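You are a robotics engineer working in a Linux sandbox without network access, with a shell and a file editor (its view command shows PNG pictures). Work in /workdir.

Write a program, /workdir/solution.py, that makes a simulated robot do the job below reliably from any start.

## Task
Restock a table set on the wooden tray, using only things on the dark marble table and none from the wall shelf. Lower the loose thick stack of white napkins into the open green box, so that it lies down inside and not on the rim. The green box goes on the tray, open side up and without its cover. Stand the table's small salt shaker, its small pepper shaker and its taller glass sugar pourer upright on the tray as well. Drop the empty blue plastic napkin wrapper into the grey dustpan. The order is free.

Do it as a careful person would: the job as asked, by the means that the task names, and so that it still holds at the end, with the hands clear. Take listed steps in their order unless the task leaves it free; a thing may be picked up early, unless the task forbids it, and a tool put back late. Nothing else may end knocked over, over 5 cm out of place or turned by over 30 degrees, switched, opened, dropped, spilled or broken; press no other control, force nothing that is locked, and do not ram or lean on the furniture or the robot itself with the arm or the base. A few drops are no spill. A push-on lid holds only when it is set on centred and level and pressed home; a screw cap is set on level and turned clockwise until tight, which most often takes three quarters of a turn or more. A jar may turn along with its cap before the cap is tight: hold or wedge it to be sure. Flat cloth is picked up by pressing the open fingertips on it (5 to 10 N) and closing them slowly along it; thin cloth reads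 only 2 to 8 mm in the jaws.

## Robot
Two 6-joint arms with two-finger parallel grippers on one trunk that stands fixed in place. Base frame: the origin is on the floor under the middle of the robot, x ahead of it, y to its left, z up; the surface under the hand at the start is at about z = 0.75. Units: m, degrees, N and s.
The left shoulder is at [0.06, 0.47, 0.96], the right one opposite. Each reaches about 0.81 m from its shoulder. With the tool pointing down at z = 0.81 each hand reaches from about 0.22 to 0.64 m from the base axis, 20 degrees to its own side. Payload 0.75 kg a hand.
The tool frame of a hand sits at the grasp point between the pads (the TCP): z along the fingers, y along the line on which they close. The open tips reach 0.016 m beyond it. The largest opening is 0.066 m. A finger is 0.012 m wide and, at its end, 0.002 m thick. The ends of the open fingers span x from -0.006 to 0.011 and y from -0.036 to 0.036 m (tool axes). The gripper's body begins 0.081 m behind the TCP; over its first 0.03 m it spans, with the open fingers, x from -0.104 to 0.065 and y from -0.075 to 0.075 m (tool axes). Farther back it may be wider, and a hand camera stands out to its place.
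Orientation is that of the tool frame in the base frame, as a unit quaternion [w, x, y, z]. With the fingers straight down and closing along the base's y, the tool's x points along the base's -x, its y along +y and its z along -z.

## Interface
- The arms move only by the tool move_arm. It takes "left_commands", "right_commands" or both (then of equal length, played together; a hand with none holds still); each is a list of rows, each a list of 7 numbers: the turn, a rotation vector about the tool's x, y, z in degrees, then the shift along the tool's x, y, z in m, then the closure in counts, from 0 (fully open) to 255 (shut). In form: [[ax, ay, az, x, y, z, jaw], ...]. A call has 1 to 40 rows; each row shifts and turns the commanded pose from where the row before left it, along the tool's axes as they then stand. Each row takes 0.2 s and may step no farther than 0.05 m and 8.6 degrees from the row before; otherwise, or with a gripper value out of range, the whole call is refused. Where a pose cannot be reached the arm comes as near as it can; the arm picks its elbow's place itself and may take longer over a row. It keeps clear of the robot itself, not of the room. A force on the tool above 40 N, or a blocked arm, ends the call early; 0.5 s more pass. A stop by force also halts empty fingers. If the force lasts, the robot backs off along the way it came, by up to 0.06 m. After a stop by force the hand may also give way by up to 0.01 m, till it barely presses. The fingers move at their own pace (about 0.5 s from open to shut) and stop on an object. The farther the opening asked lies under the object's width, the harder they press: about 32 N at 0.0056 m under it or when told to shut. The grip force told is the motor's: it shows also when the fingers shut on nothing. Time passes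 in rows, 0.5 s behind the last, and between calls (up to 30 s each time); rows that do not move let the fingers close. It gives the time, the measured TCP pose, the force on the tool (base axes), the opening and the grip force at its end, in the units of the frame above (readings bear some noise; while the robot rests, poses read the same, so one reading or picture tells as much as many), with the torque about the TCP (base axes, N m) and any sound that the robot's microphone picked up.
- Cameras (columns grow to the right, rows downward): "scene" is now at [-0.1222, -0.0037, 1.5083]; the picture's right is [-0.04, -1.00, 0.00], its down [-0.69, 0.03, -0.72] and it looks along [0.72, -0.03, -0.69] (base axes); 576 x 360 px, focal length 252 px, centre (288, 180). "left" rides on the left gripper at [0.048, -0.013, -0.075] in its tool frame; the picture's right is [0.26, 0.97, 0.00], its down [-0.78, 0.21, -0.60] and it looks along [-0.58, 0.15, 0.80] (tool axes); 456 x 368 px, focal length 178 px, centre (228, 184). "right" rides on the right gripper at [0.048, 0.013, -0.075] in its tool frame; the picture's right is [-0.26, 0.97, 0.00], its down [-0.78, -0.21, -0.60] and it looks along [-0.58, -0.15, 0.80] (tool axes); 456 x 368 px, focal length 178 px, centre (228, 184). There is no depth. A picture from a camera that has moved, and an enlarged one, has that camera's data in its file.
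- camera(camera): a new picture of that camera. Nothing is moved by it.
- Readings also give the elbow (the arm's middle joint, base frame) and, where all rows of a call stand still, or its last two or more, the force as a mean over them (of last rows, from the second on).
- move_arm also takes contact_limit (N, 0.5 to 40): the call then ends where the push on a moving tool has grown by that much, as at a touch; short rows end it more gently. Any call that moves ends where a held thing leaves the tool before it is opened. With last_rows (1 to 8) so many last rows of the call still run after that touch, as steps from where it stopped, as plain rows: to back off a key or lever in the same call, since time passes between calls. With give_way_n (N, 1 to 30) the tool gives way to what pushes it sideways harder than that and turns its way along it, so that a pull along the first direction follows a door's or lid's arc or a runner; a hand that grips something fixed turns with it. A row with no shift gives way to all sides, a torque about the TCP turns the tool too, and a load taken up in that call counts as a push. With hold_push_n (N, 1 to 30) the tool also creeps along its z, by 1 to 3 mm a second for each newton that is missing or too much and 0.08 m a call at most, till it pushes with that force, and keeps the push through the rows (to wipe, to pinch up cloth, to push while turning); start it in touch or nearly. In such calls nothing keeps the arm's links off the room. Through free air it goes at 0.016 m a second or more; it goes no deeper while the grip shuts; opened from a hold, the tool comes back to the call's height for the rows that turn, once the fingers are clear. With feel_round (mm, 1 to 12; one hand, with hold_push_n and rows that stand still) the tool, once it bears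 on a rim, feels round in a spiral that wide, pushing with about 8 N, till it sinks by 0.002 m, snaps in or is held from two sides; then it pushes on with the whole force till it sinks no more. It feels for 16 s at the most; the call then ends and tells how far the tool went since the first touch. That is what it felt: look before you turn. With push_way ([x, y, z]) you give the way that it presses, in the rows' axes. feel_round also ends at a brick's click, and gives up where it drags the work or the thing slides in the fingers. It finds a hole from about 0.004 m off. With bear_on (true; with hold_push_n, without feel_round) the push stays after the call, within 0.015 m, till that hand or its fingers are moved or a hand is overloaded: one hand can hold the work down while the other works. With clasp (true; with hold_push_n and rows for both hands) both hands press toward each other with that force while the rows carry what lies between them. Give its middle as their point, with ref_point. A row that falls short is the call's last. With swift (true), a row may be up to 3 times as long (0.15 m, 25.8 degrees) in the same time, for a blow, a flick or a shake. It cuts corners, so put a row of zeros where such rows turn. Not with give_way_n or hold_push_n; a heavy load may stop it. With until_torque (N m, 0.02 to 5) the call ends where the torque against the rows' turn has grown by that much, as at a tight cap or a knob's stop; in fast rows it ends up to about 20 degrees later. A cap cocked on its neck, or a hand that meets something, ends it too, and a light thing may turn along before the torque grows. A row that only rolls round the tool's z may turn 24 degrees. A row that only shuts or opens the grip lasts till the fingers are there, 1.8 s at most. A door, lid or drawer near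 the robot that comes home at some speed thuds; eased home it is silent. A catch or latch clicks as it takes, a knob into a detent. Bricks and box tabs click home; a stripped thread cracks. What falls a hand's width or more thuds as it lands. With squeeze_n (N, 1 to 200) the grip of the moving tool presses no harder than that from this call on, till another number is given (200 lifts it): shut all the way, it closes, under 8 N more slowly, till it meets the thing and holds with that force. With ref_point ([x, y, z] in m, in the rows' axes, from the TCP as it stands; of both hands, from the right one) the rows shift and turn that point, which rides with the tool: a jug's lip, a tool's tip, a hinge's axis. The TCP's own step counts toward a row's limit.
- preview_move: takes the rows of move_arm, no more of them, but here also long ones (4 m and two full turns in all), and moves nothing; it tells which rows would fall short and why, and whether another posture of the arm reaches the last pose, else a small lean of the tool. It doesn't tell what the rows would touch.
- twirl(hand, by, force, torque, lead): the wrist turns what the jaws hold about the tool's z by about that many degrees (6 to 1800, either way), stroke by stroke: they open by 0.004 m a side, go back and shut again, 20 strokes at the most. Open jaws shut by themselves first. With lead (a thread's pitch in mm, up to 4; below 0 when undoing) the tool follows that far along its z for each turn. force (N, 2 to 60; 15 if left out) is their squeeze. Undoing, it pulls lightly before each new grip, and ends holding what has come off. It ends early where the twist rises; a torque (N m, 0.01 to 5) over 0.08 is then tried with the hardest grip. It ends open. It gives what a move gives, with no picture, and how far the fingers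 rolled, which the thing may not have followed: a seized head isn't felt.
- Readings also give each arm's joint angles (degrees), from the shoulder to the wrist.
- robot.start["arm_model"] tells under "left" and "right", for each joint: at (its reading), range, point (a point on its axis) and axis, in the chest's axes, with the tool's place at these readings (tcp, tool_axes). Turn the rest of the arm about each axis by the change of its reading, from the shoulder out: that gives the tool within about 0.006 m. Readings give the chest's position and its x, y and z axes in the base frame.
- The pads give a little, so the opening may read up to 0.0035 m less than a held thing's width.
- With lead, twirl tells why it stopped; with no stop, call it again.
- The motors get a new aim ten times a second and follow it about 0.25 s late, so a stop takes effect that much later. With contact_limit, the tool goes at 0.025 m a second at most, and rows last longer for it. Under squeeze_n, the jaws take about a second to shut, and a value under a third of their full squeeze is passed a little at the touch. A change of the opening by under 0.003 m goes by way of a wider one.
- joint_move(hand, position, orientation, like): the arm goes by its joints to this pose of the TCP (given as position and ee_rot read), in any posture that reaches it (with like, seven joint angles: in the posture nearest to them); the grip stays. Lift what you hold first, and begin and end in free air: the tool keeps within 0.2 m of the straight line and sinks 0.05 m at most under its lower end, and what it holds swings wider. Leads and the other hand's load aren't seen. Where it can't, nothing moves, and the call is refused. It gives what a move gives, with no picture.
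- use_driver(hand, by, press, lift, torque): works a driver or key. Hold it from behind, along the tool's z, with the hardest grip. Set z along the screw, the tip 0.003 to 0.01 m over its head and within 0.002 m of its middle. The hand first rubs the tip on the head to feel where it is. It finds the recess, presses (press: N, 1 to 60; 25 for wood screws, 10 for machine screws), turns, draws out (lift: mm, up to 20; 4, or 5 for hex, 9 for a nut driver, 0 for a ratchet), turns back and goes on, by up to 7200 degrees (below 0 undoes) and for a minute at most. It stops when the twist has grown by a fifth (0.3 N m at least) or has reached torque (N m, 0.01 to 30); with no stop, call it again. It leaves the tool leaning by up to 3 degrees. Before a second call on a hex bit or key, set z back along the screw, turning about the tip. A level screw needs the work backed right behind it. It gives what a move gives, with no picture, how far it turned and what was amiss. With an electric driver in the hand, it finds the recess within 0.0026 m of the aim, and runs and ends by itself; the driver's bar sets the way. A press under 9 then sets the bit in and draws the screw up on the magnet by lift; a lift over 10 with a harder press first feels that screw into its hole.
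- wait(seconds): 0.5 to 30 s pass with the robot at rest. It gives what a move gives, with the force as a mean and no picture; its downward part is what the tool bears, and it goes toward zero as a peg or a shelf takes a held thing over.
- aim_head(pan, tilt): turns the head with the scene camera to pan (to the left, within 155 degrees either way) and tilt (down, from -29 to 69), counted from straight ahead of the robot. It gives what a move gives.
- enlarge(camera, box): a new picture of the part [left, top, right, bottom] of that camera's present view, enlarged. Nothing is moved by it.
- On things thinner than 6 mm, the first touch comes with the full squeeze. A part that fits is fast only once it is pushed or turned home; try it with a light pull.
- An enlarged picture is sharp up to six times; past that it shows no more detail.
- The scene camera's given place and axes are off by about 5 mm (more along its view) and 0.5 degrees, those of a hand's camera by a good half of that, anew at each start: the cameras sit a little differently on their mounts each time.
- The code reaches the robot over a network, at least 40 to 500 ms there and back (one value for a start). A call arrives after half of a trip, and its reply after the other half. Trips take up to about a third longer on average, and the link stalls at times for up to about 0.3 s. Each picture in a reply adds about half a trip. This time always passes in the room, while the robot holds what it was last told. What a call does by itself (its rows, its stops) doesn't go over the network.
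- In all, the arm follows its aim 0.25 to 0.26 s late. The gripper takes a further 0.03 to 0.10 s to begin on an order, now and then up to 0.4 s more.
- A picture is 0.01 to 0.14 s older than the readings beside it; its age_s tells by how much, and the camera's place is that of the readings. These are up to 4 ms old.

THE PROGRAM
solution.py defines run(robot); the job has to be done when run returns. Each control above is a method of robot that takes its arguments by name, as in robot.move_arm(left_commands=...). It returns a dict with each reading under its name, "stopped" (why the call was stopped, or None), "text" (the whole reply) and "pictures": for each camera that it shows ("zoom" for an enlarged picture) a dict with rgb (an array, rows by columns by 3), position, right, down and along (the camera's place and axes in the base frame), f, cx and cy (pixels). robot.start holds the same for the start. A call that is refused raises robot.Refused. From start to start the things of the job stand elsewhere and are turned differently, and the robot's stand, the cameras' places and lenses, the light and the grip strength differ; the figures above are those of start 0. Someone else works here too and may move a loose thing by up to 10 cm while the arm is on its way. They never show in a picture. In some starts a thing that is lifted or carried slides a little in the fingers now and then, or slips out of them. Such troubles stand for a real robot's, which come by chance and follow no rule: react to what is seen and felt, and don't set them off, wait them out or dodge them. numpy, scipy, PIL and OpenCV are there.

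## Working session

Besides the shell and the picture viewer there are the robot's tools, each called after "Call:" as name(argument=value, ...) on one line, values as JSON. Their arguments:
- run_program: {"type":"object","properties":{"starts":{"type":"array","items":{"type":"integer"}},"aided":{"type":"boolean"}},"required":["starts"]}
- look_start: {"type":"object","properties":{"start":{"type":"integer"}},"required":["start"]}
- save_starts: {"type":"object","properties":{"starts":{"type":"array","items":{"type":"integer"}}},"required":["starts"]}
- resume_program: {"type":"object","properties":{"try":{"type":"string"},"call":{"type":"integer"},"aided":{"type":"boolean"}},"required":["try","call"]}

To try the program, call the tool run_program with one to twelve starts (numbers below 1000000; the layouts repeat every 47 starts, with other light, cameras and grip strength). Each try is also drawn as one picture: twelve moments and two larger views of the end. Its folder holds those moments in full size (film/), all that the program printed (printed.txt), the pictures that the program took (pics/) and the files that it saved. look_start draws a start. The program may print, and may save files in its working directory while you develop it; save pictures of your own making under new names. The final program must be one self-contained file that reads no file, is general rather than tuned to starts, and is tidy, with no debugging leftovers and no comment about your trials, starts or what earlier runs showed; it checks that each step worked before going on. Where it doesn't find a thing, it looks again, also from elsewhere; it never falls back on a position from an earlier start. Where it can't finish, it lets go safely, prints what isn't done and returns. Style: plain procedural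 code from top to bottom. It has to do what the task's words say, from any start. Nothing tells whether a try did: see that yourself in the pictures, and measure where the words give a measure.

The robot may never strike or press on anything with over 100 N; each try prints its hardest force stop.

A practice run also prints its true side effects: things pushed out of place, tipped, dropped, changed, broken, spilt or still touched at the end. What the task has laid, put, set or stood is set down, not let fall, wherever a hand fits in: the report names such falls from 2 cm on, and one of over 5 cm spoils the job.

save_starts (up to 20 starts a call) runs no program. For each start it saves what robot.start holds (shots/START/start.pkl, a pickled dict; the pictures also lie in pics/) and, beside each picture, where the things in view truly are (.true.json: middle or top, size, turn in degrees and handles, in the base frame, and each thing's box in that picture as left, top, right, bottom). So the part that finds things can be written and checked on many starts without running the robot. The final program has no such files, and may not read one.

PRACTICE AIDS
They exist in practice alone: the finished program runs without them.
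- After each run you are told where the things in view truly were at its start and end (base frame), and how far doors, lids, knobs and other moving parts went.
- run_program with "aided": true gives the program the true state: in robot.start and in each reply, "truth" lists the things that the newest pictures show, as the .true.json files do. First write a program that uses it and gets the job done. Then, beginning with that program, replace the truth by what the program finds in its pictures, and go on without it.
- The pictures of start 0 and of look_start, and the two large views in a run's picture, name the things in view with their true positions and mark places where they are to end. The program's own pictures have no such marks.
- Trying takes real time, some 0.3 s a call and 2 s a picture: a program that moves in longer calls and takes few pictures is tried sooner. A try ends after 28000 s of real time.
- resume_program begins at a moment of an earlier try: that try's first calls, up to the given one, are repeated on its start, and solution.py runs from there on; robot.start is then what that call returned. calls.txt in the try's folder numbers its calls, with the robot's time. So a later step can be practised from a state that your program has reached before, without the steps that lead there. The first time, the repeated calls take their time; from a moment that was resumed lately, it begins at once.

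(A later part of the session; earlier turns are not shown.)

```bash
cd /workdir; mkdir -p dev; cat > dev/tab.py <<'E'
import json,glob,pickle
rows={}
for s in range(30):
    seen={}
    for c in ['scene','left','right']:
        for t in json.load(open(f'shots/{s}/pics/000_{c}.true.json'))['things']:
            key=t['name']+('_top' if 'top' in t else '')
            seen.setdefault(key,t)
    for k,t in seen.items(): rows.setdefault(k,[]).append((s,t))
for k,v in rows.items():
    print('==',k)
    for s,t in v:
        print(s,{a:b for a,b in t.items() if a not in('name','box','tilt','foot_top_z')})
E
python3 dev/tab.py | grep -v "^$" | awk '/^==/{p=($0!~/box_top|dustpan_top/)} p' | cut -c1-200
```

```text
== napkin stack
0 {'centre': [0.42, 0.23, 0.767], 'corners': [[0.477, 0.185, 0.783], [0.465, 0.287, 0.772], [0.363, 0.275, 0.763], [0.374, 0.172, 0.784]], 'top_z': 0.784}
1 {'centre': [0.42, 0.23, 0.767], 'corners': [[0.477, 0.184, 0.783], [0.465, 0.287, 0.772], [0.363, 0.275, 0.763], [0.374, 0.172, 0.784]], 'top_z': 0.784}
2 {'centre': [0.37, 0.23, 0.767], 'corners': [[0.427, 0.184, 0.783], [0.415, 0.287, 0.772], [0.313, 0.275, 0.763], [0.324, 0.172, 0.784]], 'top_z': 0.784}
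3 {'centre': [0.32, 0.23, 0.767], 'corners': [[0.377, 0.185, 0.783], [0.365, 0.287, 0.772], [0.263, 0.275, 0.763], [0.274, 0.172, 0.784]], 'top_z': 0.784}
4 {'centre': [0.42, 0.23, 0.767], 'corners': [[0.477, 0.184, 0.783], [0.465, 0.287, 0.772], [0.363, 0.275, 0.763], [0.374, 0.172, 0.784]], 'top_z': 0.784}
5 {'centre': [0.37, 0.28, 0.767], 'corners': [[0.427, 0.235, 0.783], [0.415, 0.337, 0.772], [0.313, 0.325, 0.763], [0.324, 0.222, 0.784]], 'top_z': 0.784}
6 {'centre': [0.32, 0.23, 0.767], 'corners': [[0.377, 0.184, 0.783], [0.365, 0.287, 0.772], [0.263, 0.275, 0.763], [0.274, 0.172, 0.784]], 'top_z': 0.784}
7 {'centre': [0.37, 0.23, 0.767], 'corners': [[0.427, 0.185, 0.783], [0.415, 0.287, 0.772], [0.313, 0.275, 0.763], [0.324, 0.172, 0.784]], 'top_z': 0.784}
8 {'centre': [0.42, 0.23, 0.767], 'corners': [[0.477, 0.185, 0.783], [0.465, 0.287, 0.772], [0.363, 0.275, 0.763], [0.374, 0.172, 0.784]], 'top_z': 0.784}
9 {'centre': [0.42, 0.23, 0.767], 'corners': [[0.477, 0.184, 0.783], [0.465, 0.287, 0.772], [0.363, 0.275, 0.763], [0.374, 0.172, 0.784]], 'top_z': 0.784}
10 {'centre': [0.42, 0.23, 0.767], 'corners': [[0.477, 0.185, 0.783], [0.465, 0.287, 0.772], [0.363, 0.275, 0.763], [0.374, 0.172, 0.784]], 'top_z': 0.784}
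11 {'centre': [0.42, 0.23, 0.767], 'corners': [[0.477, 0.185, 0.783], [0.465, 0.287, 0.772], [0.363, 0.275, 0.763], [0.374, 0.172, 0.784]], 'top_z': 0.784}
12 {'centre': [0.32, 0.23, 0.767], 'corners': [[0.377, 0.184, 0.783], [0.365, 0.287, 0.772], [0.263, 0.275, 0.763], [0.274, 0.172, 0.784]], 'top_z': 0.784}
13 {'centre': [0.42, 0.23, 0.767], 'corners': [[0.477, 0.185, 0.783], [0.465, 0.287, 0.772], [0.363, 0.275, 0.763], [0.374, 0.172, 0.784]], 'top_z': 0.784}
14 {'centre': [0.37, 0.23, 0.767], 'corners': [[0.427, 0.184, 0.783], [0.415, 0.287, 0.772], [0.313, 0.275, 0.763], [0.324, 0.172, 0.784]], 'top_z': 0.784}
15 {'centre': [0.42, 0.23, 0.767], 'corners': [[0.477, 0.185, 0.783], [0.465, 0.287, 0.772], [0.363, 0.275, 0.763], [0.374, 0.172, 0.784]], 'top_z': 0.784}
16 {'centre': [0.32, 0.23, 0.767], 'corners': [[0.377, 0.185, 0.783], [0.365, 0.287, 0.772], [0.263, 0.275, 0.763], [0.274, 0.172, 0.784]], 'top_z': 0.784}
17 {'centre': [0.32, 0.28, 0.767], 'corners': [[0.377, 0.234, 0.783], [0.365, 0.337, 0.772], [0.263, 0.325, 0.763], [0.274, 0.222, 0.784]], 'top_z': 0.784}
18 {'centre': [0.42, 0.23, 0.767], 'corners': [[0.477, 0.185, 0.783], [0.465, 0.287, 0.772], [0.363, 0.275, 0.763], [0.374, 0.172, 0.784]], 'top_z': 0.784}
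19 {'centre': [0.42, 0.23, 0.767], 'corners': [[0.477, 0.185, 0.783], [0.465, 0.287, 0.772], [0.363, 0.275, 0.763], [0.374, 0.172, 0.784]], 'top_z': 0.784}
20 {'centre': [0.42, 0.23, 0.767], 'corners': [[0.477, 0.184, 0.783], [0.465, 0.287, 0.772], [0.363, 0.275, 0.763], [0.374, 0.172, 0.784]], 'top_z': 0.784}
21 {'centre': [0.37, 0.28, 0.767], 'corners': [[0.427, 0.234, 0.783], [0.415, 0.337, 0.772], [0.313, 0.325, 0.763], [0.324, 0.222, 0.784]], 'top_z': 0.784}
22 {'centre': [0.37, 0.23, 0.767], 'corners': [[0.427, 0.185, 0.783], [0.415, 0.287, 0.772], [0.313, 0.275, 0.763], [0.324, 0.172, 0.784]], 'top_z': 0.784}
23 {'centre': [0.37, 0.23, 0.767], 'corners': [[0.427, 0.184, 0.783], [0.415, 0.287, 0.772], [0.313, 0.275, 0.763], [0.324, 0.172, 0.784]], 'top_z': 0.784}
24 {'centre': [0.37, 0.23, 0.767], 'corners': [[0.427, 0.184, 0.783], [0.415, 0.287, 0.772], [0.313, 0.275, 0.763], [0.324, 0.172, 0.784]], 'top_z': 0.784}
25 {'centre': [0.32, 0.23, 0.767], 'corners': [[0.377, 0.185, 0.783], [0.365, 0.287, 0.772], [0.263, 0.275, 0.763], [0.274, 0.172, 0.784]], 'top_z': 0.784}
26 {'centre': [0.37, 0.23, 0.767], 'corners': [[0.427, 0.185, 0.783], [0.415, 0.287, 0.772], [0.313, 0.275, 0.763], [0.324, 0.172, 0.784]], 'top_z': 0.784}
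27 {'centre': [0.42, 0.23, 0.767], 'corners': [[0.477, 0.185, 0.783], [0.465, 0.287, 0.772], [0.363, 0.275, 0.763], [0.374, 0.172, 0.784]], 'top_z': 0.784}
28 {'centre': [0.37, 0.23, 0.767], 'corners': [[0.427, 0.184, 0.783], [0.415, 0.287, 0.772], [0.313, 0.275, 0.763], [0.324, 0.172, 0.784]], 'top_z': 0.784}
29 {'centre': [0.32, 0.23, 0.767], 'corners': [[0.377, 0.185, 0.783], [0.365, 0.287, 0.772], [0.263, 0.275, 0.763], [0.274, 0.172, 0.784]], 'top_z': 0.784}
== spare napkin box
0 {'centre': [0.347, -0.019, 0.78], 'size': [0.116, 0.116, 0.06], 'yaw': -45.0}
1 {'centre': [0.305, 0.08, 0.78], 'size': [0.116, 0.116, 0.06], 'yaw': 111.0}
2 {'centre': [0.328, -0.005, 0.78], 'size': [0.116, 0.116, 0.06], 'yaw': 75.0}
3 {'centre': [0.264, 0.037, 0.78], 'size': [0.116, 0.116, 0.06], 'yaw': 6.0}
4 {'centre': [0.319, 0.069, 0.78], 'size': [0.116, 0.116, 0.06], 'yaw': 117.0}
5 {'centre': [0.344, 0.045, 0.78], 'size': [0.116, 0.116, 0.06], 'yaw': 104.0}
6 {'centre': [0.249, 0.017, 0.78], 'size': [0.116, 0.116, 0.06], 'yaw': -90.0}
7 {'centre': [0.296, 0.044, 0.78], 'size': [0.116, 0.116, 0.06], 'yaw': 88.0}
8 {'centre': [0.355, 0.096, 0.78], 'size': [0.116, 0.116, 0.06], 'yaw': 15.0}
9 {'centre': [0.328, 0.048, 0.78], 'size': [0.116, 0.116, 0.06], 'yaw': 122.0}
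10 {'centre': [0.341, 0.089, 0.78], 'size': [0.116, 0.116, 0.06], 'yaw': 61.0}
11 {'centre': [0.352, 0.018, 0.78], 'size': [0.116, 0.116, 0.06], 'yaw': 54.0}
12 {'centre': [0.255, 0.103, 0.78], 'size': [0.116, 0.116, 0.06], 'yaw': 176.0}
13 {'centre': [0.338, 0.081, 0.78], 'size': [0.116, 0.116, 0.06], 'yaw': -35.0}
14 {'centre': [0.275, -0.006, 0.78], 'size': [0.116, 0.116, 0.06], 'yaw': -72.0}
15 {'centre': [0.311, 0.001, 0.78], 'size': [0.116, 0.116, 0.06], 'yaw': 83.0}
16 {'centre': [0.248, -0.02, 0.78], 'size': [0.116, 0.116, 0.06], 'yaw': -88.0}
17 {'centre': [0.282, 0.133, 0.78], 'size': [0.116, 0.116, 0.06], 'yaw': 126.0}
18 {'centre': [0.322, -0.087, 0.78], 'size': [0.116, 0.116, 0.06], 'yaw': -10.0}
19 {'centre': [0.37, -0.02, 0.78], 'size': [0.116, 0.116, 0.06], 'yaw': -27.0}
20 {'centre': [0.348, -0.016, 0.78], 'size': [0.116, 0.116, 0.06], 'yaw': 70.0}
21 {'centre': [0.272, 0.153, 0.78], 'size': [0.116, 0.116, 0.06], 'yaw': 86.0}
22 {'centre': [0.267, 0.087, 0.78], 'size': [0.116, 0.116, 0.06], 'yaw': 77.0}
23 {'centre': [0.295, 0.092, 0.78], 'size': [0.116, 0.116, 0.06], 'yaw': -98.0}
24 {'centre': [0.306, 0.104, 0.78], 'size': [0.116, 0.116, 0.06], 'yaw': -94.0}
25 {'centre': [0.252, 0.054, 0.78], 'size': [0.116, 0.116, 0.06], 'yaw': 104.0}
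26 {'centre': [0.274, 0.097, 0.78], 'size': [0.116, 0.116, 0.06], 'yaw': 71.0}
27 {'centre': [0.339, 0.097, 0.78], 'size': [0.116, 0.116, 0.06], 'yaw': -1.0}
28 {'centre': [0.263, 0.039, 0.78], 'size': [0.116, 0.116, 0.06], 'yaw': -93.0}
29 {'centre': [0.251, 0.032, 0.78], 'size': [0.116, 0.116, 0.06], 'yaw': -167.0}
== tray_top
0 {'top': [0.618, -0.134, 0.759], 'size': [0.328, 0.228], 'yaw': 90.0}
1 {'top': [0.628, -0.083, 0.759], 'size': [0.328, 0.228], 'yaw': -99.0}
2 {'top': [0.567, -0.103, 0.759], 'size': [0.328, 0.228], 'yaw': 93.0}
3 {'top': [0.51, -0.09, 0.759], 'size': [0.328, 0.228], 'yaw': -90.0}
4 {'top': [0.612, -0.156, 0.759], 'size': [0.328, 0.228], 'yaw': 94.0}
5 {'top': [0.56, -0.091, 0.759], 'size': [0.328, 0.228], 'yaw': 89.0}
6 {'top': [0.547, -0.142, 0.759], 'size': [0.328, 0.228], 'yaw': 86.0}
7 {'top': [0.56, -0.09, 0.759], 'size': [0.328, 0.228], 'yaw': -90.0}
8 {'top': [0.61, -0.09, 0.759], 'size': [0.328, 0.228], 'yaw': -90.0}
9 {'top': [0.61, -0.09, 0.759], 'size': [0.328, 0.228], 'yaw': -90.0}
10 {'top': [0.617, -0.141, 0.759], 'size': [0.328, 0.228], 'yaw': 84.0}
11 {'top': [0.632, -0.106, 0.759], 'size': [0.328, 0.228], 'yaw': 100.0}
12 {'top': [0.51, -0.09, 0.759], 'size': [0.328, 0.228], 'yaw': -90.0}
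13 {'top': [0.582, -0.096, 0.759], 'size': [0.328, 0.228], 'yaw': -88.0}
14 {'top': [0.6, -0.163, 0.759], 'size': [0.328, 0.228], 'yaw': -91.0}
15 {'top': [0.61, -0.09, 0.759], 'size': [0.328, 0.228], 'yaw': -90.0}
16 {'top': [0.506, -0.053, 0.759], 'size': [0.328, 0.228], 'yaw': 5.0}
17 {'top': [0.51, -0.04, 0.759], 'size': [0.328, 0.228], 'yaw': -90.0}
18 {'top': [0.638, -0.133, 0.759], 'size': [0.328, 0.228], 'yaw': -98.0}
19 {'top': [0.636, -0.095, 0.759], 'size': [0.328, 0.228], 'yaw': 88.0}
20 {'top': [0.61, -0.09, 0.759], 'size': [0.328, 0.228], 'yaw': -90.0}
21 {'top': [0.56, -0.04, 0.759], 'size': [0.328, 0.228], 'yaw': -90.0}
22 {'top': [0.56, -0.09, 0.759], 'size': [0.328, 0.228], 'yaw': -90.0}
23 {'top': [0.576, -0.102, 0.759], 'size': [0.328, 0.228], 'yaw': 90.0}
24 {'top': [0.536, -0.096, 0.759], 'size': [0.328, 0.228], 'yaw': -94.0}
25 {'top': [0.532, -0.109, 0.759], 'size': [0.328, 0.228], 'yaw': 85.0}
26 {'top': [0.544, -0.086, 0.759], 'size': [0.328, 0.228], 'yaw': -95.0}
27 {'top': [0.643, -0.093, 0.759], 'size': [0.328, 0.228], 'yaw': 94.0}
28 {'top': [0.56, -0.09, 0.759], 'size': [0.328, 0.228], 'yaw': -90.0}
29 {'top': [0.51, -0.09, 0.759], 'size': [0.328, 0.228], 'yaw': -90.0}
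== salt shaker
0 {'centre': [0.397, -0.159, 0.794], 'size': [0.042, 0.042, 0.088], 'yaw': -64.0}
1 {'centre': [0.327, -0.101, 0.794], 'size': [0.042, 0.042, 0.088], 'yaw': -36.0}
2 {'centre': [0.36, -0.243, 0.794], 'size': [0.042, 0.042, 0.088], 'yaw': 46.0}
3 {'centre': [0.287, -0.087, 0.794], 'size': [0.042, 0.042, 0.088], 'yaw': -157.0}
4 {'centre': [0.273, -0.155, 0.794], 'size': [0.042, 0.042, 0.088], 'yaw': 58.0}
5 {'centre': [0.346, -0.127, 0.794], 'size': [0.042, 0.042, 0.088], 'yaw': -37.0}
6 {'centre': [0.302, -0.149, 0.794], 'size': [0.042, 0.042, 0.088], 'yaw': 154.0}
7 {'centre': [0.306, -0.11, 0.794], 'size': [0.042, 0.042, 0.088], 'yaw': -172.0}
8 {'centre': [0.376, -0.074, 0.794], 'size': [0.042, 0.042, 0.088], 'yaw': -80.0}
9 {'centre': [0.361, -0.134, 0.794], 'size': [0.042, 0.042, 0.088], 'yaw': -19.0}
10 {'centre': [0.331, -0.039, 0.794], 'size': [0.042, 0.042, 0.088], 'yaw': 72.0}
11 {'centre': [0.28, -0.117, 0.794], 'size': [0.042, 0.042, 0.088], 'yaw': 180.0}
12 {'centre': [0.3, -0.094, 0.794], 'size': [0.042, 0.042, 0.088], 'yaw': 90.0}
13 {'centre': [0.287, -0.098, 0.794], 'size': [0.042, 0.042, 0.088], 'yaw': 155.0}
14 {'centre': [0.377, -0.143, 0.794], 'size': [0.042, 0.042, 0.088], 'yaw': 141.0}
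15 {'centre': [0.363, -0.133, 0.794], 'size': [0.042, 0.042, 0.088], 'yaw': 110.0}
16 {'centre': [0.229, -0.182, 0.794], 'size': [0.042, 0.042, 0.088], 'yaw': 65.0}
17 {'centre': [0.273, -0.004, 0.794], 'size': [0.042, 0.042, 0.088], 'yaw': -64.0}
18 {'centre': [0.345, -0.22, 0.794], 'size': [0.042, 0.042, 0.088], 'yaw': 86.0}
19 {'centre': [0.285, -0.168, 0.794], 'size': [0.042, 0.042, 0.088], 'yaw': 85.0}
20 {'centre': [0.293, -0.182, 0.794], 'size': [0.042, 0.042, 0.088], 'yaw': -3.0}
21 {'centre': [0.266, -0.059, 0.794], 'size': [0.042, 0.042, 0.088], 'yaw': 67.0}
22 {'centre': [0.249, -0.191, 0.794], 'size': [0.042, 0.042, 0.088], 'yaw': -7.0}
23 {'centre': [0.279, -0.094, 0.794], 'size': [0.042, 0.042, 0.088], 'yaw': 16.0}
24 {'centre': [0.32, -0.009, 0.794], 'size': [0.042, 0.042, 0.088], 'yaw': 12.0}
25 {'centre': [0.245, -0.088, 0.794], 'size': [0.042, 0.042, 0.088], 'yaw': -54.0}
26 {'centre': [0.298, -0.11, 0.794], 'size': [0.042, 0.042, 0.088], 'yaw': -104.0}
27 {'centre': [0.298, -0.094, 0.794], 'size': [0.042, 0.042, 0.088], 'yaw': -61.0}
28 {'centre': [0.373, -0.083, 0.794], 'size': [0.042, 0.042, 0.088], 'yaw': 137.0}
29 {'centre': [0.306, -0.214, 0.794], 'size': [0.042, 0.042, 0.088], 'yaw': -161.0}
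== pepper shaker
0 {'centre': [0.29, -0.282, 0.794], 'size': [0.042, 0.042, 0.088], 'yaw': 42.0}
1 {'centre': [0.387, -0.238, 0.794], 'size': [0.042, 0.042, 0.088], 'yaw': -163.0}
2 {'centre': [0.281, -0.133, 0.794], 'size': [0.042, 0.042, 0.088], 'yaw': -23.0}
3 {'centre': [0.292, -0.194, 0.794], 'size': [0.042, 0.042, 0.088], 'yaw': -121.0}
4 {'centre': [0.331, -0.26, 0.794], 'size': [0.042, 0.042, 0.088], 'yaw': 9.0}
5 {'centre': [0.237, -0.11, 0.794], 'size': [0.042, 0.042, 0.088], 'yaw': 165.0}
6 {'centre': [0.225, -0.347, 0.794], 'size': [0.042, 0.042, 0.088], 'yaw': 56.0}
7 {'centre': [0.311, -0.193, 0.794], 'size': [0.042, 0.042, 0.088], 'yaw': 174.0}
8 {'centre': [0.332, -0.179, 0.794], 'size': [0.042, 0.042, 0.088], 'yaw': 154.0}
9 {'centre': [0.31, -0.214, 0.794], 'size': [0.042, 0.042, 0.088], 'yaw': 40.0}
10 {'centre': [0.285, -0.291, 0.794], 'size': [0.042, 0.042, 0.088], 'yaw': -109.0}
11 {'centre': [0.367, -0.169, 0.794], 'size': [0.042, 0.042, 0.088], 'yaw': -127.0}
12 {'centre': [0.364, -0.346, 0.794], 'size': [0.042, 0.042, 0.088], 'yaw': -1.0}
13 {'centre': [0.381, -0.242, 0.794], 'size': [0.042, 0.042, 0.088], 'yaw': 118.0}
14 {'centre': [0.243, -0.297, 0.794], 'size': [0.042, 0.042, 0.088], 'yaw': 13.0}
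15 {'centre': [0.379, -0.323, 0.794], 'size': [0.042, 0.042, 0.088], 'yaw': 98.0}
16 {'centre': [0.221, -0.268, 0.794], 'size': [0.042, 0.042, 0.088], 'yaw': 112.0}
17 {'centre': [0.275, -0.184, 0.794], 'size': [0.042, 0.042, 0.088], 'yaw': 69.0}
18 {'centre': [0.403, -0.29, 0.794], 'size': [0.042, 0.042, 0.088], 'yaw': 171.0}
19 {'centre': [0.444, -0.37, 0.794], 'size': [0.042, 0.042, 0.088], 'yaw': -25.0}
20 {'centre': [0.438, -0.141, 0.794], 'size': [0.042, 0.042, 0.088], 'yaw': 14.0}
21 {'centre': [0.244, -0.27, 0.794], 'size': [0.042, 0.042, 0.088], 'yaw': -15.0}
22 {'centre': [0.322, -0.227, 0.794], 'size': [0.042, 0.042, 0.088], 'yaw': -76.0}
23 {'centre': [0.236, -0.196, 0.794], 'size': [0.042, 0.042, 0.088], 'yaw': -61.0}
24 {'centre': [0.335, -0.261, 0.794], 'size': [0.042, 0.042, 0.088], 'yaw': 12.0}
25 {'centre': [0.214, -0.201, 0.794], 'size': [0.042, 0.042, 0.088], 'yaw': 138.0}
26 {'centre': [0.336, -0.241, 0.794], 'size': [0.042, 0.042, 0.088], 'yaw': 46.0}
27 {'centre': [0.314, -0.265, 0.794], 'size': [0.042, 0.042, 0.088], 'yaw': -61.0}
28 {'centre': [0.321, -0.236, 0.794], 'size': [0.042, 0.042, 0.088], 'yaw': 159.0}
29 {'centre': [0.229, -0.265, 0.794], 'size': [0.042, 0.042, 0.088], 'yaw': -91.0}
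== sugar pourer
0 {'centre': [0.457, -0.476, 0.817], 'size': [0.068, 0.068, 0.135], 'yaw': 107.0}
1 {'centre': [0.466, -0.389, 0.817], 'size': [0.068, 0.068, 0.135], 'yaw': -18.0}
2 {'centre': [0.32, -0.332, 0.817], 'size': [0.068, 0.068, 0.135], 'yaw': 99.0}
3 {'centre': [0.207, -0.329, 0.817], 'size': [0.068, 0.068, 0.135], 'yaw': 84.0}
4 {'centre': [0.369, -0.347, 0.817], 'size': [0.068, 0.068, 0.135], 'yaw': -110.0}
5 {'centre': [0.317, -0.329, 0.817], 'size': [0.068, 0.068, 0.135], 'yaw': 70.0}
6 {'centre': [0.365, -0.461, 0.817], 'size': [0.068, 0.068, 0.135], 'yaw': 162.0}
7 {'centre': [0.444, -0.406, 0.817], 'size': [0.068, 0.068, 0.135], 'yaw': -15.0}
8 {'centre': [0.327, -0.374, 0.817], 'size': [0.068, 0.068, 0.135], 'yaw': 147.0}
9 {'centre': [0.397, -0.409, 0.817], 'size': [0.068, 0.068, 0.135], 'yaw': 13.0}
< truncated lines 167-181 >
..., 'yaw': 117.0}
25 {'centre': [0.415, -0.423, 0.817], 'size': [0.068, 0.068, 0.135], 'yaw': -123.0}
26 {'centre': [0.438, -0.341, 0.817], 'size': [0.068, 0.068, 0.135], 'yaw': 140.0}
27 {'centre': [0.428, -0.298, 0.817], 'size': [0.068, 0.068, 0.135], 'yaw': 85.0}
28 {'centre': [0.406, -0.437, 0.817], 'size': [0.068, 0.068, 0.135], 'yaw': 139.0}
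29 {'centre': [0.274, -0.404, 0.817], 'size': [0.068, 0.068, 0.135], 'yaw': -162.0}
== napkin wrapper
0 {'centre': [0.583, 0.471, 0.763], 'corners': [[0.655, 0.404, 0.75], [0.672, 0.562, 0.754], [0.476, 0.55, 0.756], [0.524, 0.389, 0.757]], 'top_z': 0.792}
1 {'centre': [0.583, 0.471, 0.763], 'corners': [[0.655, 0.404, 0.75], [0.672, 0.562, 0.754], [0.476, 0.55, 0.756], [0.524, 0.389, 0.757]], 'top_z': 0.792}
2 {'centre': [0.533, 0.471, 0.763], 'corners': [[0.605, 0.404, 0.75], [0.622, 0.562, 0.754], [0.426, 0.55, 0.756], [0.474, 0.389, 0.757]], 'top_z': 0.792}
3 {'centre': [0.483, 0.471, 0.763], 'corners': [[0.555, 0.404, 0.75], [0.572, 0.562, 0.754], [0.376, 0.55, 0.756], [0.424, 0.389, 0.757]], 'top_z': 0.792}
4 {'centre': [0.583, 0.471, 0.763], 'corners': [[0.655, 0.404, 0.75], [0.672, 0.562, 0.754], [0.476, 0.55, 0.756], [0.524, 0.389, 0.757]], 'top_z': 0.792}
5 {'centre': [0.533, 0.521, 0.763], 'corners': [[0.605, 0.454, 0.75], [0.622, 0.612, 0.754], [0.426, 0.6, 0.756], [0.474, 0.439, 0.757]], 'top_z': 0.792}
6 {'centre': [0.483, 0.471, 0.763], 'corners': [[0.555, 0.404, 0.75], [0.572, 0.562, 0.754], [0.376, 0.55, 0.756], [0.424, 0.389, 0.757]], 'top_z': 0.792}
7 {'centre': [0.533, 0.471, 0.763], 'corners': [[0.605, 0.404, 0.75], [0.622, 0.562, 0.754], [0.426, 0.55, 0.756], [0.474, 0.389, 0.757]], 'top_z': 0.792}
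8 {'centre': [0.583, 0.471, 0.763], 'corners': [[0.655, 0.404, 0.75], [0.672, 0.562, 0.754], [0.476, 0.55, 0.756], [0.524, 0.389, 0.757]], 'top_z': 0.792}
9 {'centre': [0.583, 0.471, 0.763], 'corners': [[0.655, 0.404, 0.75], [0.672, 0.562, 0.754], [0.476, 0.55, 0.756], [0.524, 0.389, 0.757]], 'top_z': 0.792}
10 {'centre': [0.583, 0.471, 0.763], 'corners': [[0.655, 0.404, 0.75], [0.672, 0.562, 0.754], [0.476, 0.55, 0.756], [0.524, 0.389, 0.757]], 'top_z': 0.792}
11 {'centre': [0.583, 0.471, 0.763], 'corners': [[0.655, 0.404, 0.75], [0.672, 0.562, 0.754], [0.476, 0.55, 0.756], [0.524, 0.389, 0.757]], 'top_z': 0.792}
12 {'centre': [0.483, 0.471, 0.763], 'corners': [[0.555, 0.404, 0.75], [0.572, 0.562, 0.754], [0.376, 0.55, 0.756], [0.424, 0.389, 0.757]], 'top_z': 0.792}
13 {'centre': [0.583, 0.471, 0.763], 'corners': [[0.655, 0.404, 0.75], [0.672, 0.562, 0.754], [0.476, 0.55, 0.756], [0.524, 0.389, 0.757]], 'top_z': 0.792}
14 {'centre': [0.533, 0.471, 0.763], 'corners': [[0.605, 0.404, 0.75], [0.622, 0.562, 0.754], [0.426, 0.55, 0.756], [0.474, 0.389, 0.757]], 'top_z': 0.792}
15 {'centre': [0.583, 0.471, 0.763], 'corners': [[0.655, 0.404, 0.75], [0.672, 0.562, 0.754], [0.476, 0.55, 0.756], [0.524, 0.389, 0.757]], 'top_z': 0.792}
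16 {'centre': [0.483, 0.471, 0.763], 'corners': [[0.555, 0.404, 0.75], [0.572, 0.562, 0.754], [0.376, 0.55, 0.756], [0.424, 0.389, 0.757]], 'top_z': 0.792}
17 {'centre': [0.483, 0.521, 0.763], 'corners': [[0.555, 0.454, 0.75], [0.572, 0.612, 0.754], [0.376, 0.6, 0.755], [0.424, 0.439, 0.757]], 'top_z': 0.791}
18 {'centre': [0.583, 0.471, 0.763], 'corners': [[0.655, 0.404, 0.75], [0.672, 0.562, 0.754], [0.476, 0.55, 0.756], [0.524, 0.389, 0.757]], 'top_z': 0.792}
19 {'centre': [0.583, 0.471, 0.763], 'corners': [[0.655, 0.404, 0.75], [0.672, 0.562, 0.754], [0.476, 0.55, 0.756], [0.524, 0.389, 0.757]], 'top_z': 0.792}
20 {'centre': [0.583, 0.471, 0.763], 'corners': [[0.655, 0.404, 0.75], [0.672, 0.562, 0.754], [0.476, 0.55, 0.756], [0.524, 0.389, 0.757]], 'top_z': 0.792}
21 {'centre': [0.533, 0.521, 0.763], 'corners': [[0.605, 0.454, 0.75], [0.622, 0.612, 0.754], [0.426, 0.6, 0.755], [0.474, 0.439, 0.757]], 'top_z': 0.791}
22 {'centre': [0.533, 0.471, 0.763], 'corners': [[0.605, 0.404, 0.75], [0.622, 0.562, 0.754], [0.426, 0.55, 0.756], [0.474, 0.389, 0.757]], 'top_z': 0.792}
23 {'centre': [0.533, 0.471, 0.763], 'corners': [[0.605, 0.404, 0.75], [0.622, 0.562, 0.754], [0.426, 0.55, 0.756], [0.474, 0.389, 0.757]], 'top_z': 0.792}
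24 {'centre': [0.533, 0.471, 0.763], 'corners': [[0.605, 0.404, 0.75], [0.622, 0.562, 0.754], [0.426, 0.55, 0.756], [0.474, 0.389, 0.757]], 'top_z': 0.792}
25 {'centre': [0.483, 0.471, 0.763], 'corners': [[0.555, 0.404, 0.75], [0.572, 0.562, 0.754], [0.376, 0.55, 0.756], [0.424, 0.389, 0.757]], 'top_z': 0.792}
26 {'centre': [0.533, 0.471, 0.763], 'corners': [[0.605, 0.404, 0.75], [0.622, 0.562, 0.754], [0.426, 0.55, 0.756], [0.474, 0.389, 0.757]], 'top_z': 0.792}
27 {'centre': [0.583, 0.471, 0.763], 'corners': [[0.655, 0.404, 0.75], [0.672, 0.562, 0.754], [0.476, 0.55, 0.756], [0.524, 0.389, 0.757]], 'top_z': 0.792}
28 {'centre': [0.533, 0.471, 0.763], 'corners': [[0.605, 0.404, 0.75], [0.622, 0.562, 0.754], [0.426, 0.55, 0.756], [0.474, 0.389, 0.757]], 'top_z': 0.792}
29 {'centre': [0.483, 0.471, 0.763], 'corners': [[0.555, 0.404, 0.75], [0.572, 0.562, 0.754], [0.376, 0.55, 0.756], [0.424, 0.389, 0.757]], 'top_z': 0.792}
== dustpan
0 {'centre': [0.612, 0.24, 0.782], 'size': [0.343, 0.245, 0.064], 'yaw': 0.0, 'handles': [[0.493, 0.24, 0.799]]}
4 {'centre': [0.612, 0.24, 0.782], 'size': [0.343, 0.245, 0.064], 'yaw': 0.0, 'handles': [[0.494, 0.24, 0.799]]}
5 {'centre': [0.601, 0.308, 0.782], 'size': [0.343, 0.245, 0.064], 'yaw': -1.0, 'handles': [[0.483, 0.31, 0.799]]}
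6 {'centre': [0.512, 0.24, 0.782], 'size': [0.343, 0.245, 0.064], 'yaw': 0.0, 'handles': [[0.394, 0.24, 0.799]]}
7 {'centre': [0.562, 0.24, 0.782], 'size': [0.343, 0.245, 0.064], 'yaw': 0.0, 'handles': [[0.443, 0.24, 0.799]]}
9 {'centre': [0.612, 0.24, 0.782], 'size': [0.343, 0.245, 0.064], 'yaw': 0.0, 'handles': [[0.494, 0.24, 0.799]]}
11 {'centre': [0.612, 0.24, 0.782], 'size': [0.343, 0.245, 0.064], 'yaw': 0.0, 'handles': [[0.493, 0.24, 0.799]]}
12 {'centre': [0.512, 0.24, 0.782], 'size': [0.343, 0.245, 0.064], 'yaw': 0.0, 'handles': [[0.394, 0.24, 0.799]]}
14 {'centre': [0.562, 0.24, 0.782], 'size': [0.343, 0.245, 0.064], 'yaw': 0.0, 'handles': [[0.444, 0.24, 0.799]]}
15 {'centre': [0.647, 0.248, 0.782], 'size': [0.343, 0.245, 0.064], 'yaw': -174.0, 'handles': [[0.765, 0.26, 0.799]]}
16 {'centre': [0.512, 0.24, 0.782], 'size': [0.343, 0.245, 0.064], 'yaw': 0.0, 'handles': [[0.393, 0.24, 0.799]]}
18 {'centre': [0.612, 0.24, 0.782], 'size': [0.343, 0.245, 0.064], 'yaw': 0.0, 'handles': [[0.493, 0.24, 0.799]]}
19 {'centre': [0.594, 0.258, 0.782], 'size': [0.343, 0.245, 0.064], 'yaw': -3.0, 'handles': [[0.476, 0.265, 0.799]]}
20 {'centre': [0.612, 0.24, 0.782], 'size': [0.343, 0.245, 0.064], 'yaw': 0.0, 'handles': [[0.494, 0.24, 0.799]]}
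21 {'centre': [0.627, 0.285, 0.782], 'size': [0.343, 0.245, 0.064], 'yaw': 177.0, 'handles': [[0.745, 0.28, 0.799]]}
22 {'centre': [0.562, 0.24, 0.782], 'size': [0.343, 0.245, 0.064], 'yaw': 0.0, 'handles': [[0.443, 0.24, 0.799]]}
23 {'centre': [0.562, 0.24, 0.782], 'size': [0.343, 0.245, 0.064], 'yaw': 0.0, 'handles': [[0.444, 0.24, 0.799]]}
24 {'centre': [0.562, 0.24, 0.782], 'size': [0.343, 0.245, 0.064], 'yaw': 0.0, 'handles': [[0.444, 0.24, 0.799]]}
25 {'centre': [0.546, 0.256, 0.782], 'size': [0.343, 0.245, 0.064], 'yaw': -177.0, 'handles': [[0.664, 0.263, 0.799]]}
26 {'centre': [0.562, 0.24, 0.782], 'size': [0.343, 0.245, 0.064], 'yaw': 0.0, 'handles': [[0.443, 0.24, 0.799]]}
27 {'centre': [0.612, 0.24, 0.782], 'size': [0.343, 0.245, 0.064], 'yaw': 0.0, 'handles': [[0.493, 0.24, 0.799]]}
29 {'centre': [0.512, 0.24, 0.782], 'size': [0.343, 0.245, 0.064], 'yaw': 0.0, 'handles': [[0.394, 0.24, 0.799]]}
== wooden tray
2 {'centre': [0.567, -0.103, 0.781], 'size': [0.36, 0.26, 0.062], 'yaw': 93.0, 'handles': [[0.577, -0.277, 0.806], [0.557, 0.071, 0.806]]}
5 {'centre': [0.56, -0.091, 0.781], 'size': [0.36, 0.26, 0.062], 'yaw': 89.0, 'handles': [[0.557, -0.265, 0.806], [0.563, 0.083, 0.806]]}
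6 {'centre': [0.547, -0.142, 0.781], 'size': [0.36, 0.26, 0.062], 'yaw': 86.0, 'handles': [[0.535, -0.316, 0.806], [0.559, 0.032, 0.806]]}
7 {'centre': [0.56, -0.09, 0.781], 'size': [0.36, 0.26, 0.062], 'yaw': -90.0, 'handles': [[0.56, 0.085, 0.806], [0.56, -0.264, 0.806]]}
8 {'centre': [0.61, -0.09, 0.781], 'size': [0.36, 0.26, 0.062], 'yaw': -90.0, 'handles': [[0.61, 0.085, 0.806], [0.61, -0.264, 0.806]]}
9 {'centre': [0.61, -0.09, 0.781], 'size': [0.36, 0.26, 0.062], 'yaw': -90.0, 'handles': [[0.61, 0.084, 0.806], [0.61, -0.265, 0.806]]}
10 {'centre': [0.617, -0.141, 0.781], 'size': [0.36, 0.26, 0.062], 'yaw': 84.0, 'handles': [[0.599, -0.315, 0.806], [0.635, 0.033, 0.806]]}
11 {'centre': [0.632, -0.106, 0.781], 'size': [0.36, 0.26, 0.062], 'yaw': 100.0, 'handles': [[0.662, -0.278, 0.806], [0.602, 0.066, 0.806]]}
12 {'centre': [0.51, -0.09, 0.781], 'size': [0.36, 0.26, 0.062], 'yaw': -90.0, 'handles': [[0.51, 0.084, 0.806], [0.51, -0.265, 0.806]]}
14 {'centre': [0.6, -0.163, 0.781], 'size': [0.36, 0.26, 0.062], 'yaw': -91.0, 'handles': [[0.602, 0.011, 0.806], [0.598, -0.338, 0.806]]}
15 {'centre': [0.61, -0.09, 0.781], 'size': [0.36, 0.26, 0.062], 'yaw': -90.0, 'handles': [[0.61, 0.085, 0.806], [0.61, -0.264, 0.806]]}
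16 {'centre': [0.506, -0.053, 0.781], 'size': [0.36, 0.26, 0.062], 'yaw': 5.0, 'handles': [[0.332, -0.067, 0.806], [0.68, -0.039, 0.806]]}
17 {'centre': [0.51, -0.04, 0.781], 'size': [0.36, 0.26, 0.062], 'yaw': -90.0, 'handles': [[0.51, 0.134, 0.806], [0.51, -0.215, 0.806]]}
18 {'centre': [0.638, -0.133, 0.781], 'size': [0.36, 0.26, 0.062], 'yaw': -98.0, 'handles': [[0.662, 0.04, 0.806], [0.614, -0.306, 0.806]]}
19 {'centre': [0.636, -0.095, 0.781], 'size': [0.36, 0.26, 0.062], 'yaw': 88.0, 'handles': [[0.629, -0.269, 0.806], [0.643, 0.079, 0.806]]}
20 {'centre': [0.61, -0.09, 0.781], 'size': [0.36, 0.26, 0.062], 'yaw': -90.0, 'handles': [[0.61, 0.084, 0.806], [0.61, -0.265, 0.806]]}
21 {'centre': [0.56, -0.04, 0.781], 'size': [0.36, 0.26, 0.062], 'yaw': -90.0, 'handles': [[0.56, 0.134, 0.806], [0.56, -0.215, 0.806]]}
22 {'centre': [0.56, -0.09, 0.781], 'size': [0.36, 0.26, 0.062], 'yaw': -90.0, 'handles': [[0.56, 0.085, 0.806], [0.56, -0.264, 0.806]]}
23 {'centre': [0.576, -0.102, 0.781], 'size': [0.36, 0.26, 0.062], 'yaw': 90.0, 'handles': [[0.576, -0.277, 0.806], [0.576, 0.072, 0.806]]}
24 {'centre': [0.536, -0.096, 0.781], 'size': [0.36, 0.26, 0.062], 'yaw': -94.0, 'handles': [[0.548, 0.078, 0.806], [0.524, -0.27, 0.806]]}
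25 {'centre': [0.532, -0.109, 0.781], 'size': [0.36, 0.26, 0.062], 'yaw': 85.0, 'handles': [[0.516, -0.283, 0.806], [0.548, 0.065, 0.806]]}
26 {'centre': [0.544, -0.086, 0.781], 'size': [0.36, 0.26, 0.062], 'yaw': -95.0, 'handles': [[0.559, 0.088, 0.806], [0.529, -0.26, 0.806]]}
27 {'centre': [0.643, -0.093, 0.781], 'size': [0.36, 0.26, 0.062], 'yaw': 94.0, 'handles': [[0.655, -0.267, 0.806], [0.631, 0.081, 0.806]]}
28 {'centre': [0.56, -0.09, 0.781], 'size': [0.36, 0.26, 0.062], 'yaw': -90.0, 'handles': [[0.56, 0.084, 0.806], [0.56, -0.265, 0.806]]}
29 {'centre': [0.51, -0.09, 0.781], 'size': [0.36, 0.26, 0.062], 'yaw': -90.0, 'handles': [[0.51, 0.084, 0.806], [0.51, -0.265, 0.806]]}
== standing paper napkin
3 {'centre': [0.549, -0.44, 0.84], 'corners': [[0.555, -0.482, 0.888], [0.542, -0.398, 0.888], [0.542, -0.398, 0.888], [0.555, -0.482, 0.888]], 'top_z': 0.891, 'own_corners': [[0.548, -0.408, 0.79], [
6 {'centre': [0.549, -0.44, 0.84], 'corners': [[0.555, -0.482, 0.888], [0.542, -0.398, 0.888], [0.542, -0.398, 0.888], [0.555, -0.482, 0.888]], 'top_z': 0.891, 'own_corners': [[0.548, -0.408, 0.79], [
9 {'centre': [0.649, -0.44, 0.84], 'corners': [[0.655, -0.482, 0.888], [0.642, -0.398, 0.888], [0.642, -0.398, 0.888], [0.655, -0.482, 0.888]], 'top_z': 0.891, 'own_corners': [[0.648, -0.408, 0.79], [
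12 {'centre': [0.549, -0.44, 0.84], 'corners': [[0.555, -0.482, 0.888], [0.542, -0.398, 0.888], [0.542, -0.398, 0.888], [0.555, -0.482, 0.888]], 'top_z': 0.891, 'own_corners': [[0.548, -0.408, 0.79], 
16 {'centre': [0.549, -0.44, 0.84], 'corners': [[0.555, -0.482, 0.888], [0.542, -0.398, 0.888], [0.542, -0.398, 0.888], [0.555, -0.482, 0.888]], 'top_z': 0.891, 'own_corners': [[0.548, -0.408, 0.79], 
17 {'centre': [0.549, -0.39, 0.84], 'corners': [[0.555, -0.432, 0.888], [0.542, -0.348, 0.888], [0.542, -0.348, 0.888], [0.555, -0.432, 0.888]], 'top_z': 0.891, 'own_corners': [[0.548, -0.358, 0.79], 
24 {'centre': [0.599, -0.44, 0.84], 'corners': [[0.605, -0.482, 0.888], [0.592, -0.398, 0.888], [0.592, -0.398, 0.888], [0.605, -0.482, 0.888]], 'top_z': 0.891, 'own_corners': [[0.598, -0.408, 0.79], 
25 {'centre': [0.549, -0.44, 0.84], 'corners': [[0.555, -0.482, 0.888], [0.542, -0.398, 0.888], [0.542, -0.398, 0.888], [0.555, -0.482, 0.888]], 'top_z': 0.891, 'own_corners': [[0.548, -0.408, 0.79], 
29 {'centre': [0.549, -0.44, 0.84], 'corners': [[0.555, -0.482, 0.888], [0.542, -0.398, 0.888], [0.542, -0.398, 0.888], [0.555, -0.482, 0.888]], 'top_z': 0.891, 'own_corners': [[0.548, -0.408, 0.79], 
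== full napkin box
3 {'centre': [0.55, -0.44, 0.785], 'size': [0.116, 0.116, 0.06], 'yaw': -82.0}
6 {'centre': [0.55, -0.44, 0.785], 'size': [0.116, 0.116, 0.06], 'yaw': -82.0}
9 {'centre': [0.65, -0.44, 0.785], 'size': [0.116, 0.116, 0.06], 'yaw': -82.0}
16 {'centre': [0.55, -0.44, 0.785], 'size': [0.116, 0.116, 0.06], 'yaw': -82.0}
25 {'centre': [0.55, -0.44, 0.785], 'size': [0.116, 0.116, 0.06], 'yaw': -82.0}
29 {'centre': [0.55, -0.44, 0.785], 'size': [0.116, 0.116, 0.06], 'yaw': -82.0}
== full napkin box base
3 {'centre': [0.55, -0.44, 0.757], 'size': [0.119, 0.119, 0.014], 'yaw': -82.0}
16 {'centre': [0.55, -0.44, 0.757], 'size': [0.119, 0.119, 0.014], 'yaw': -82.0}
25 {'centre': [0.55, -0.44, 0.757], 'size': [0.119, 0.119, 0.014], 'yaw': -82.0}
29 {'centre': [0.55, -0.44, 0.757], 'size': [0.119, 0.119, 0.014], 'yaw': -82.0}
== open paper napkin
3 {'centre': [0.54, -0.68, 0.751], 'corners': [[0.652, -0.583, 0.75], [0.443, -0.568, 0.75], [0.428, -0.777, 0.75], [0.637, -0.792, 0.75]], 'top_z': 0.753, 'own_corners': [[0.443, -0.568, 0.75], [0.42
16 {'centre': [0.54, -0.68, 0.751], 'corners': [[0.652, -0.583, 0.75], [0.443, -0.568, 0.75], [0.428, -0.777, 0.75], [0.637, -0.792, 0.75]], 'top_z': 0.753, 'own_corners': [[0.443, -0.568, 0.75], [0.4
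25 {'centre': [0.54, -0.68, 0.751], 'corners': [[0.652, -0.583, 0.75], [0.443, -0.568, 0.75], [0.428, -0.777, 0.75], [0.637, -0.792, 0.75]], 'top_z': 0.753, 'own_corners': [[0.443, -0.568, 0.75], [0.4
29 {'centre': [0.54, -0.68, 0.751], 'corners': [[0.652, -0.583, 0.75], [0.443, -0.568, 0.75], [0.428, -0.777, 0.75], [0.637, -0.792, 0.75]], 'top_z': 0.753, 'own_corners': [[0.443, -0.568, 0.75], [0.4
== boxed napkin stack
16 {'centre': [0.55, -0.44, 0.772], 'corners': [[0.608, -0.484, 0.777], [0.594, -0.383, 0.788], [0.492, -0.396, 0.788], [0.506, -0.498, 0.779]], 'top_z': 0.789}
25 {'centre': [0.55, -0.44, 0.772], 'corners': [[0.608, -0.484, 0.777], [0.594, -0.383, 0.788], [0.492, -0.396, 0.788], [0.506, -0.498, 0.779]], 'top_z': 0.789}
```

```bash
cd /workdir; cat > dev/mont.py <<'E'
import pickle,sys,numpy as np,cv2
ims=[]
for s in map(int,sys.argv[2:]):
    d=pickle.load(open(f'shots/{s}/start.pkl','rb'))
    im=d['pictures']['scene']['rgb'][60:300,80:520]
    im=cv2.resize(im,None,fx=1.5,fy=1.5,interpolation=cv2.INTER_CUBIC)
    cv2.putText(im,str(s),(5,20),0,0.7,(255,255,0),2)
    ims.append(im)
while len(ims)%3: ims.append(ims[0]*0)
M=np.vstack([np.hstack(ims[i:i+3]) for i in range(0,len(ims),3)])
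cv2.imwrite(sys.argv[1],M[...,::-1])
E
python3 dev/mont.py dev/m1.png 0 1 2 3 4 5 6 7 8 9 10 11; python3 -c "
import pickle
for s in range(30):
    d=pickle.load(open(f'shots/{s}/start.pkl','rb'))
    p=d['pictures']
    print(s,d['left_position'],d['right_position'],d['head pan, tilt'],p['scene']['position'],p['scene']['f'],p['left']['f'],p['right']['f'],d['chest position'])
"
```

```text
0 [0.3243, 0.143, 1.0001] [0.2659, -0.1163, 1.0945] [-2.5, 43.8] [-0.1222 -0.0037  1.5083] 252.3 177.5 177.5 [0.0001, 0.0001, 0.9599]
1 [0.2612, 0.1266, 1.0908] [0.272, -0.1016, 1.0623] [-6.8, 50.5] [-0.1288 -0.0094  1.4987] 234.2 177.5 177.5 [0.0001, -0.0, 0.9602]
2 [0.2717, 0.1031, 1.0687] [0.2739, -0.0946, 1.0559] [-2.3, 60.6] [-0.1393 -0.0026  1.4859] 251.5 177.5 177.5 [-0.0002, 0.0001, 0.96]
3 [0.1864, 0.4704, 0.9124] [0.1872, -0.4702, 0.9133] [-1.6, 60.8] [-0.1395 -0.0019  1.4856] 245.0 177.5 177.5 [0.0001, 0.0001, 0.9598]
4 [0.3308, 0.1255, 0.9994] [0.2655, -0.1171, 1.09] [4.3, 49.3] [-0.1273  0.0061  1.5004] 216.4 177.5 177.5 [-0.0001, -0.0, 0.9599]
5 [0.3616, 0.2099, 1.0479] [0.2714, -0.1018, 1.0715] [3.6, 57.4] [-0.1356  0.0044  1.4897] 278.6 177.5 177.5 [0.0, 0.0002, 0.96]
6 [0.3266, 0.1384, 1.0386] [0.3229, -0.1441, 1.0218] [0.7, 49.7] [-1.2750e-01  9.0000e-04  1.4998e+00] 292.8 177.5 177.5 [-0.0, -0.0001, 0.96]
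7 [0.3304, 0.1275, 1.0289] [0.2753, -0.0917, 1.056] [7.1, 57.6] [-0.1363  0.0088  1.4894] 226.6 177.5 177.5 [-0.0001, -0.0001, 0.9599]
8 [0.2603, 0.1288, 1.0727] [0.343, -0.0871, 1.0235] [-5.8, 61.0] [-0.1402 -0.0068  1.4853] 235.3 177.5 177.5 [0.0001, -0.0001, 0.9599]
9 [0.3173, 0.1582, 1.0313] [0.3788, -0.1769, 0.9997] [-0.4, 50.5] [-1.2820e-01 -5.0000e-04  1.4987e+00] 270.3 177.5 177.5 [-0.0, 0.0001, 0.9602]
10 [0.3063, 0.1778, 1.0996] [0.3281, -0.1326, 1.0385] [2.6, 42.8] [-0.1215  0.0039  1.5098] 280.0 177.5 177.5 [-0.0, -0.0, 0.9599]
11 [0.3245, 0.1419, 1.0544] [0.3374, -0.1063, 0.9993] [-7.0, 41.9] [-0.1213 -0.0106  1.5112] 242.8 177.5 177.5 [-0.0001, -0.0001, 0.96]
12 [0.3234, 0.1438, 0.9997] [0.3299, -0.1292, 1.0385] [-1.9, 50.9] [-0.1286 -0.0026  1.4982] 245.5 177.5 177.5 [-0.0, -0.0001, 0.9599]
13 [0.3174, 0.1573, 1.087] [0.2636, -0.121, 1.0938] [-10.5, 46.8] [-0.1261 -0.015   1.5039] 239.2 177.5 177.5 [0.0001, -0.0, 0.9601]
14 [0.3419, 0.0934, 0.9998] [0.3022, -0.1846, 1.1251] [-3.1, 45.1] [-0.1234 -0.0045  1.5064] 225.4 177.5 177.5 [0.0, 0.0, 0.9599]
15 [0.316, 0.1599, 1.0446] [0.3264, -0.1378, 1.0294] [-2.3, 51.9] [-0.1297 -0.003   1.4968] 221.4 177.5 177.5 [0.0, 0.0002, 0.9601]
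16 [0.33, 0.1276, 1.0307] [0.3956, -0.4694, 1.0363] [7.1, 58.9] [-0.1378  0.0087  1.4878] 239.5 177.5 177.5 [-0.0001, 0.0, 0.96]
17 [0.2947, 0.1969, 1.1168] [0.3505, -0.0471, 0.9977] [5.4, 53.9] [-0.132   0.0072  1.4941] 247.9 177.5 177.5 [0.0, -0.0001, 0.96]
18 [0.3416, 0.0931, 0.9989] [0.3264, -0.1376, 1.0615] [-1.0, 44.8] [-1.2310e-01 -1.5000e-03  1.5067e+00] 248.3 177.5 177.5 [-0.0001, -0.0001, 0.96]
19 [0.3408, 0.0972, 1.0369] [0.3169, -0.1581, 1.0315] [2.6, 57.4] [-0.1356  0.0032  1.4896] 214.7 177.5 177.5 [0.0002, 0.0002, 0.9598]
20 [0.3734, 0.1894, 0.9997] [0.3294, -0.13, 1.0001] [6.2, 43.5] [-0.1225  0.0092  1.5087] 282.3 177.5 177.5 [-0.0001, 0.0, 0.96]
21 [0.3941, 0.226, 0.999] [0.2754, -0.0912, 1.0712] [-2.3, 58.3] [-0.1366 -0.0028  1.4886] 235.7 177.5 177.5 [0.0002, -0.0, 0.96]
22 [0.3602, 0.2133, 1.0362] [0.3419, -0.0909, 0.9982] [14.9, 45.7] [-0.1266  0.0214  1.5056] 216.4 177.5 177.5 [-0.0, 0.0, 0.9599]
23 [0.3311, 0.1264, 1.0212] [0.2772, -0.0856, 1.0644] [4.9, 58.4] [-0.1369  0.0061  1.4884] 245.6 177.5 177.5 [0.0001, -0.0001, 0.9599]
24 [0.3118, 0.1688, 1.0757] [0.3232, -0.1447, 0.9994] [4.8, 49.5] [-0.1275  0.0067  1.5001] 221.0 177.5 177.5 [-0.0001, -0.0001, 0.9601]
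25 [0.3293, 0.1293, 0.9996] [0.396, -0.4704, 1.0365] [-5.2, 52.5] [-0.1305 -0.007   1.496 ] 267.6 177.5 177.5 [-0.0002, 0.0, 0.9599]
26 [0.3772, 0.1802, 1.0001] [0.3255, -0.1391, 1.0485] [9.6, 44.2] [-0.1237  0.0142  1.5077] 224.3 177.5 177.5 [0.0002, -0.0002, 0.96]
27 [0.3158, 0.161, 1.0532] [0.3355, -0.1124, 1.0368] [-4.2, 50.5] [-0.1284 -0.0057  1.4987] 227.7 177.5 177.5 [-0.0002, 0.0001, 0.9598]
28 [0.3143, 0.1643, 1.1102] [0.3198, -0.1522, 1.0517] [-1.7, 50.4] [-0.1281 -0.0022  1.4988] 291.7 177.5 177.5 [-0.0, 0.0001, 0.96]
29 [0.3355, 0.1144, 0.9995] [0.3956, -0.4708, 1.0366] [5.6, 63.4] [-0.143   0.0064  1.4826] 218.6 177.5 177.5 [0.0001, -0.0, 0.9603]
```

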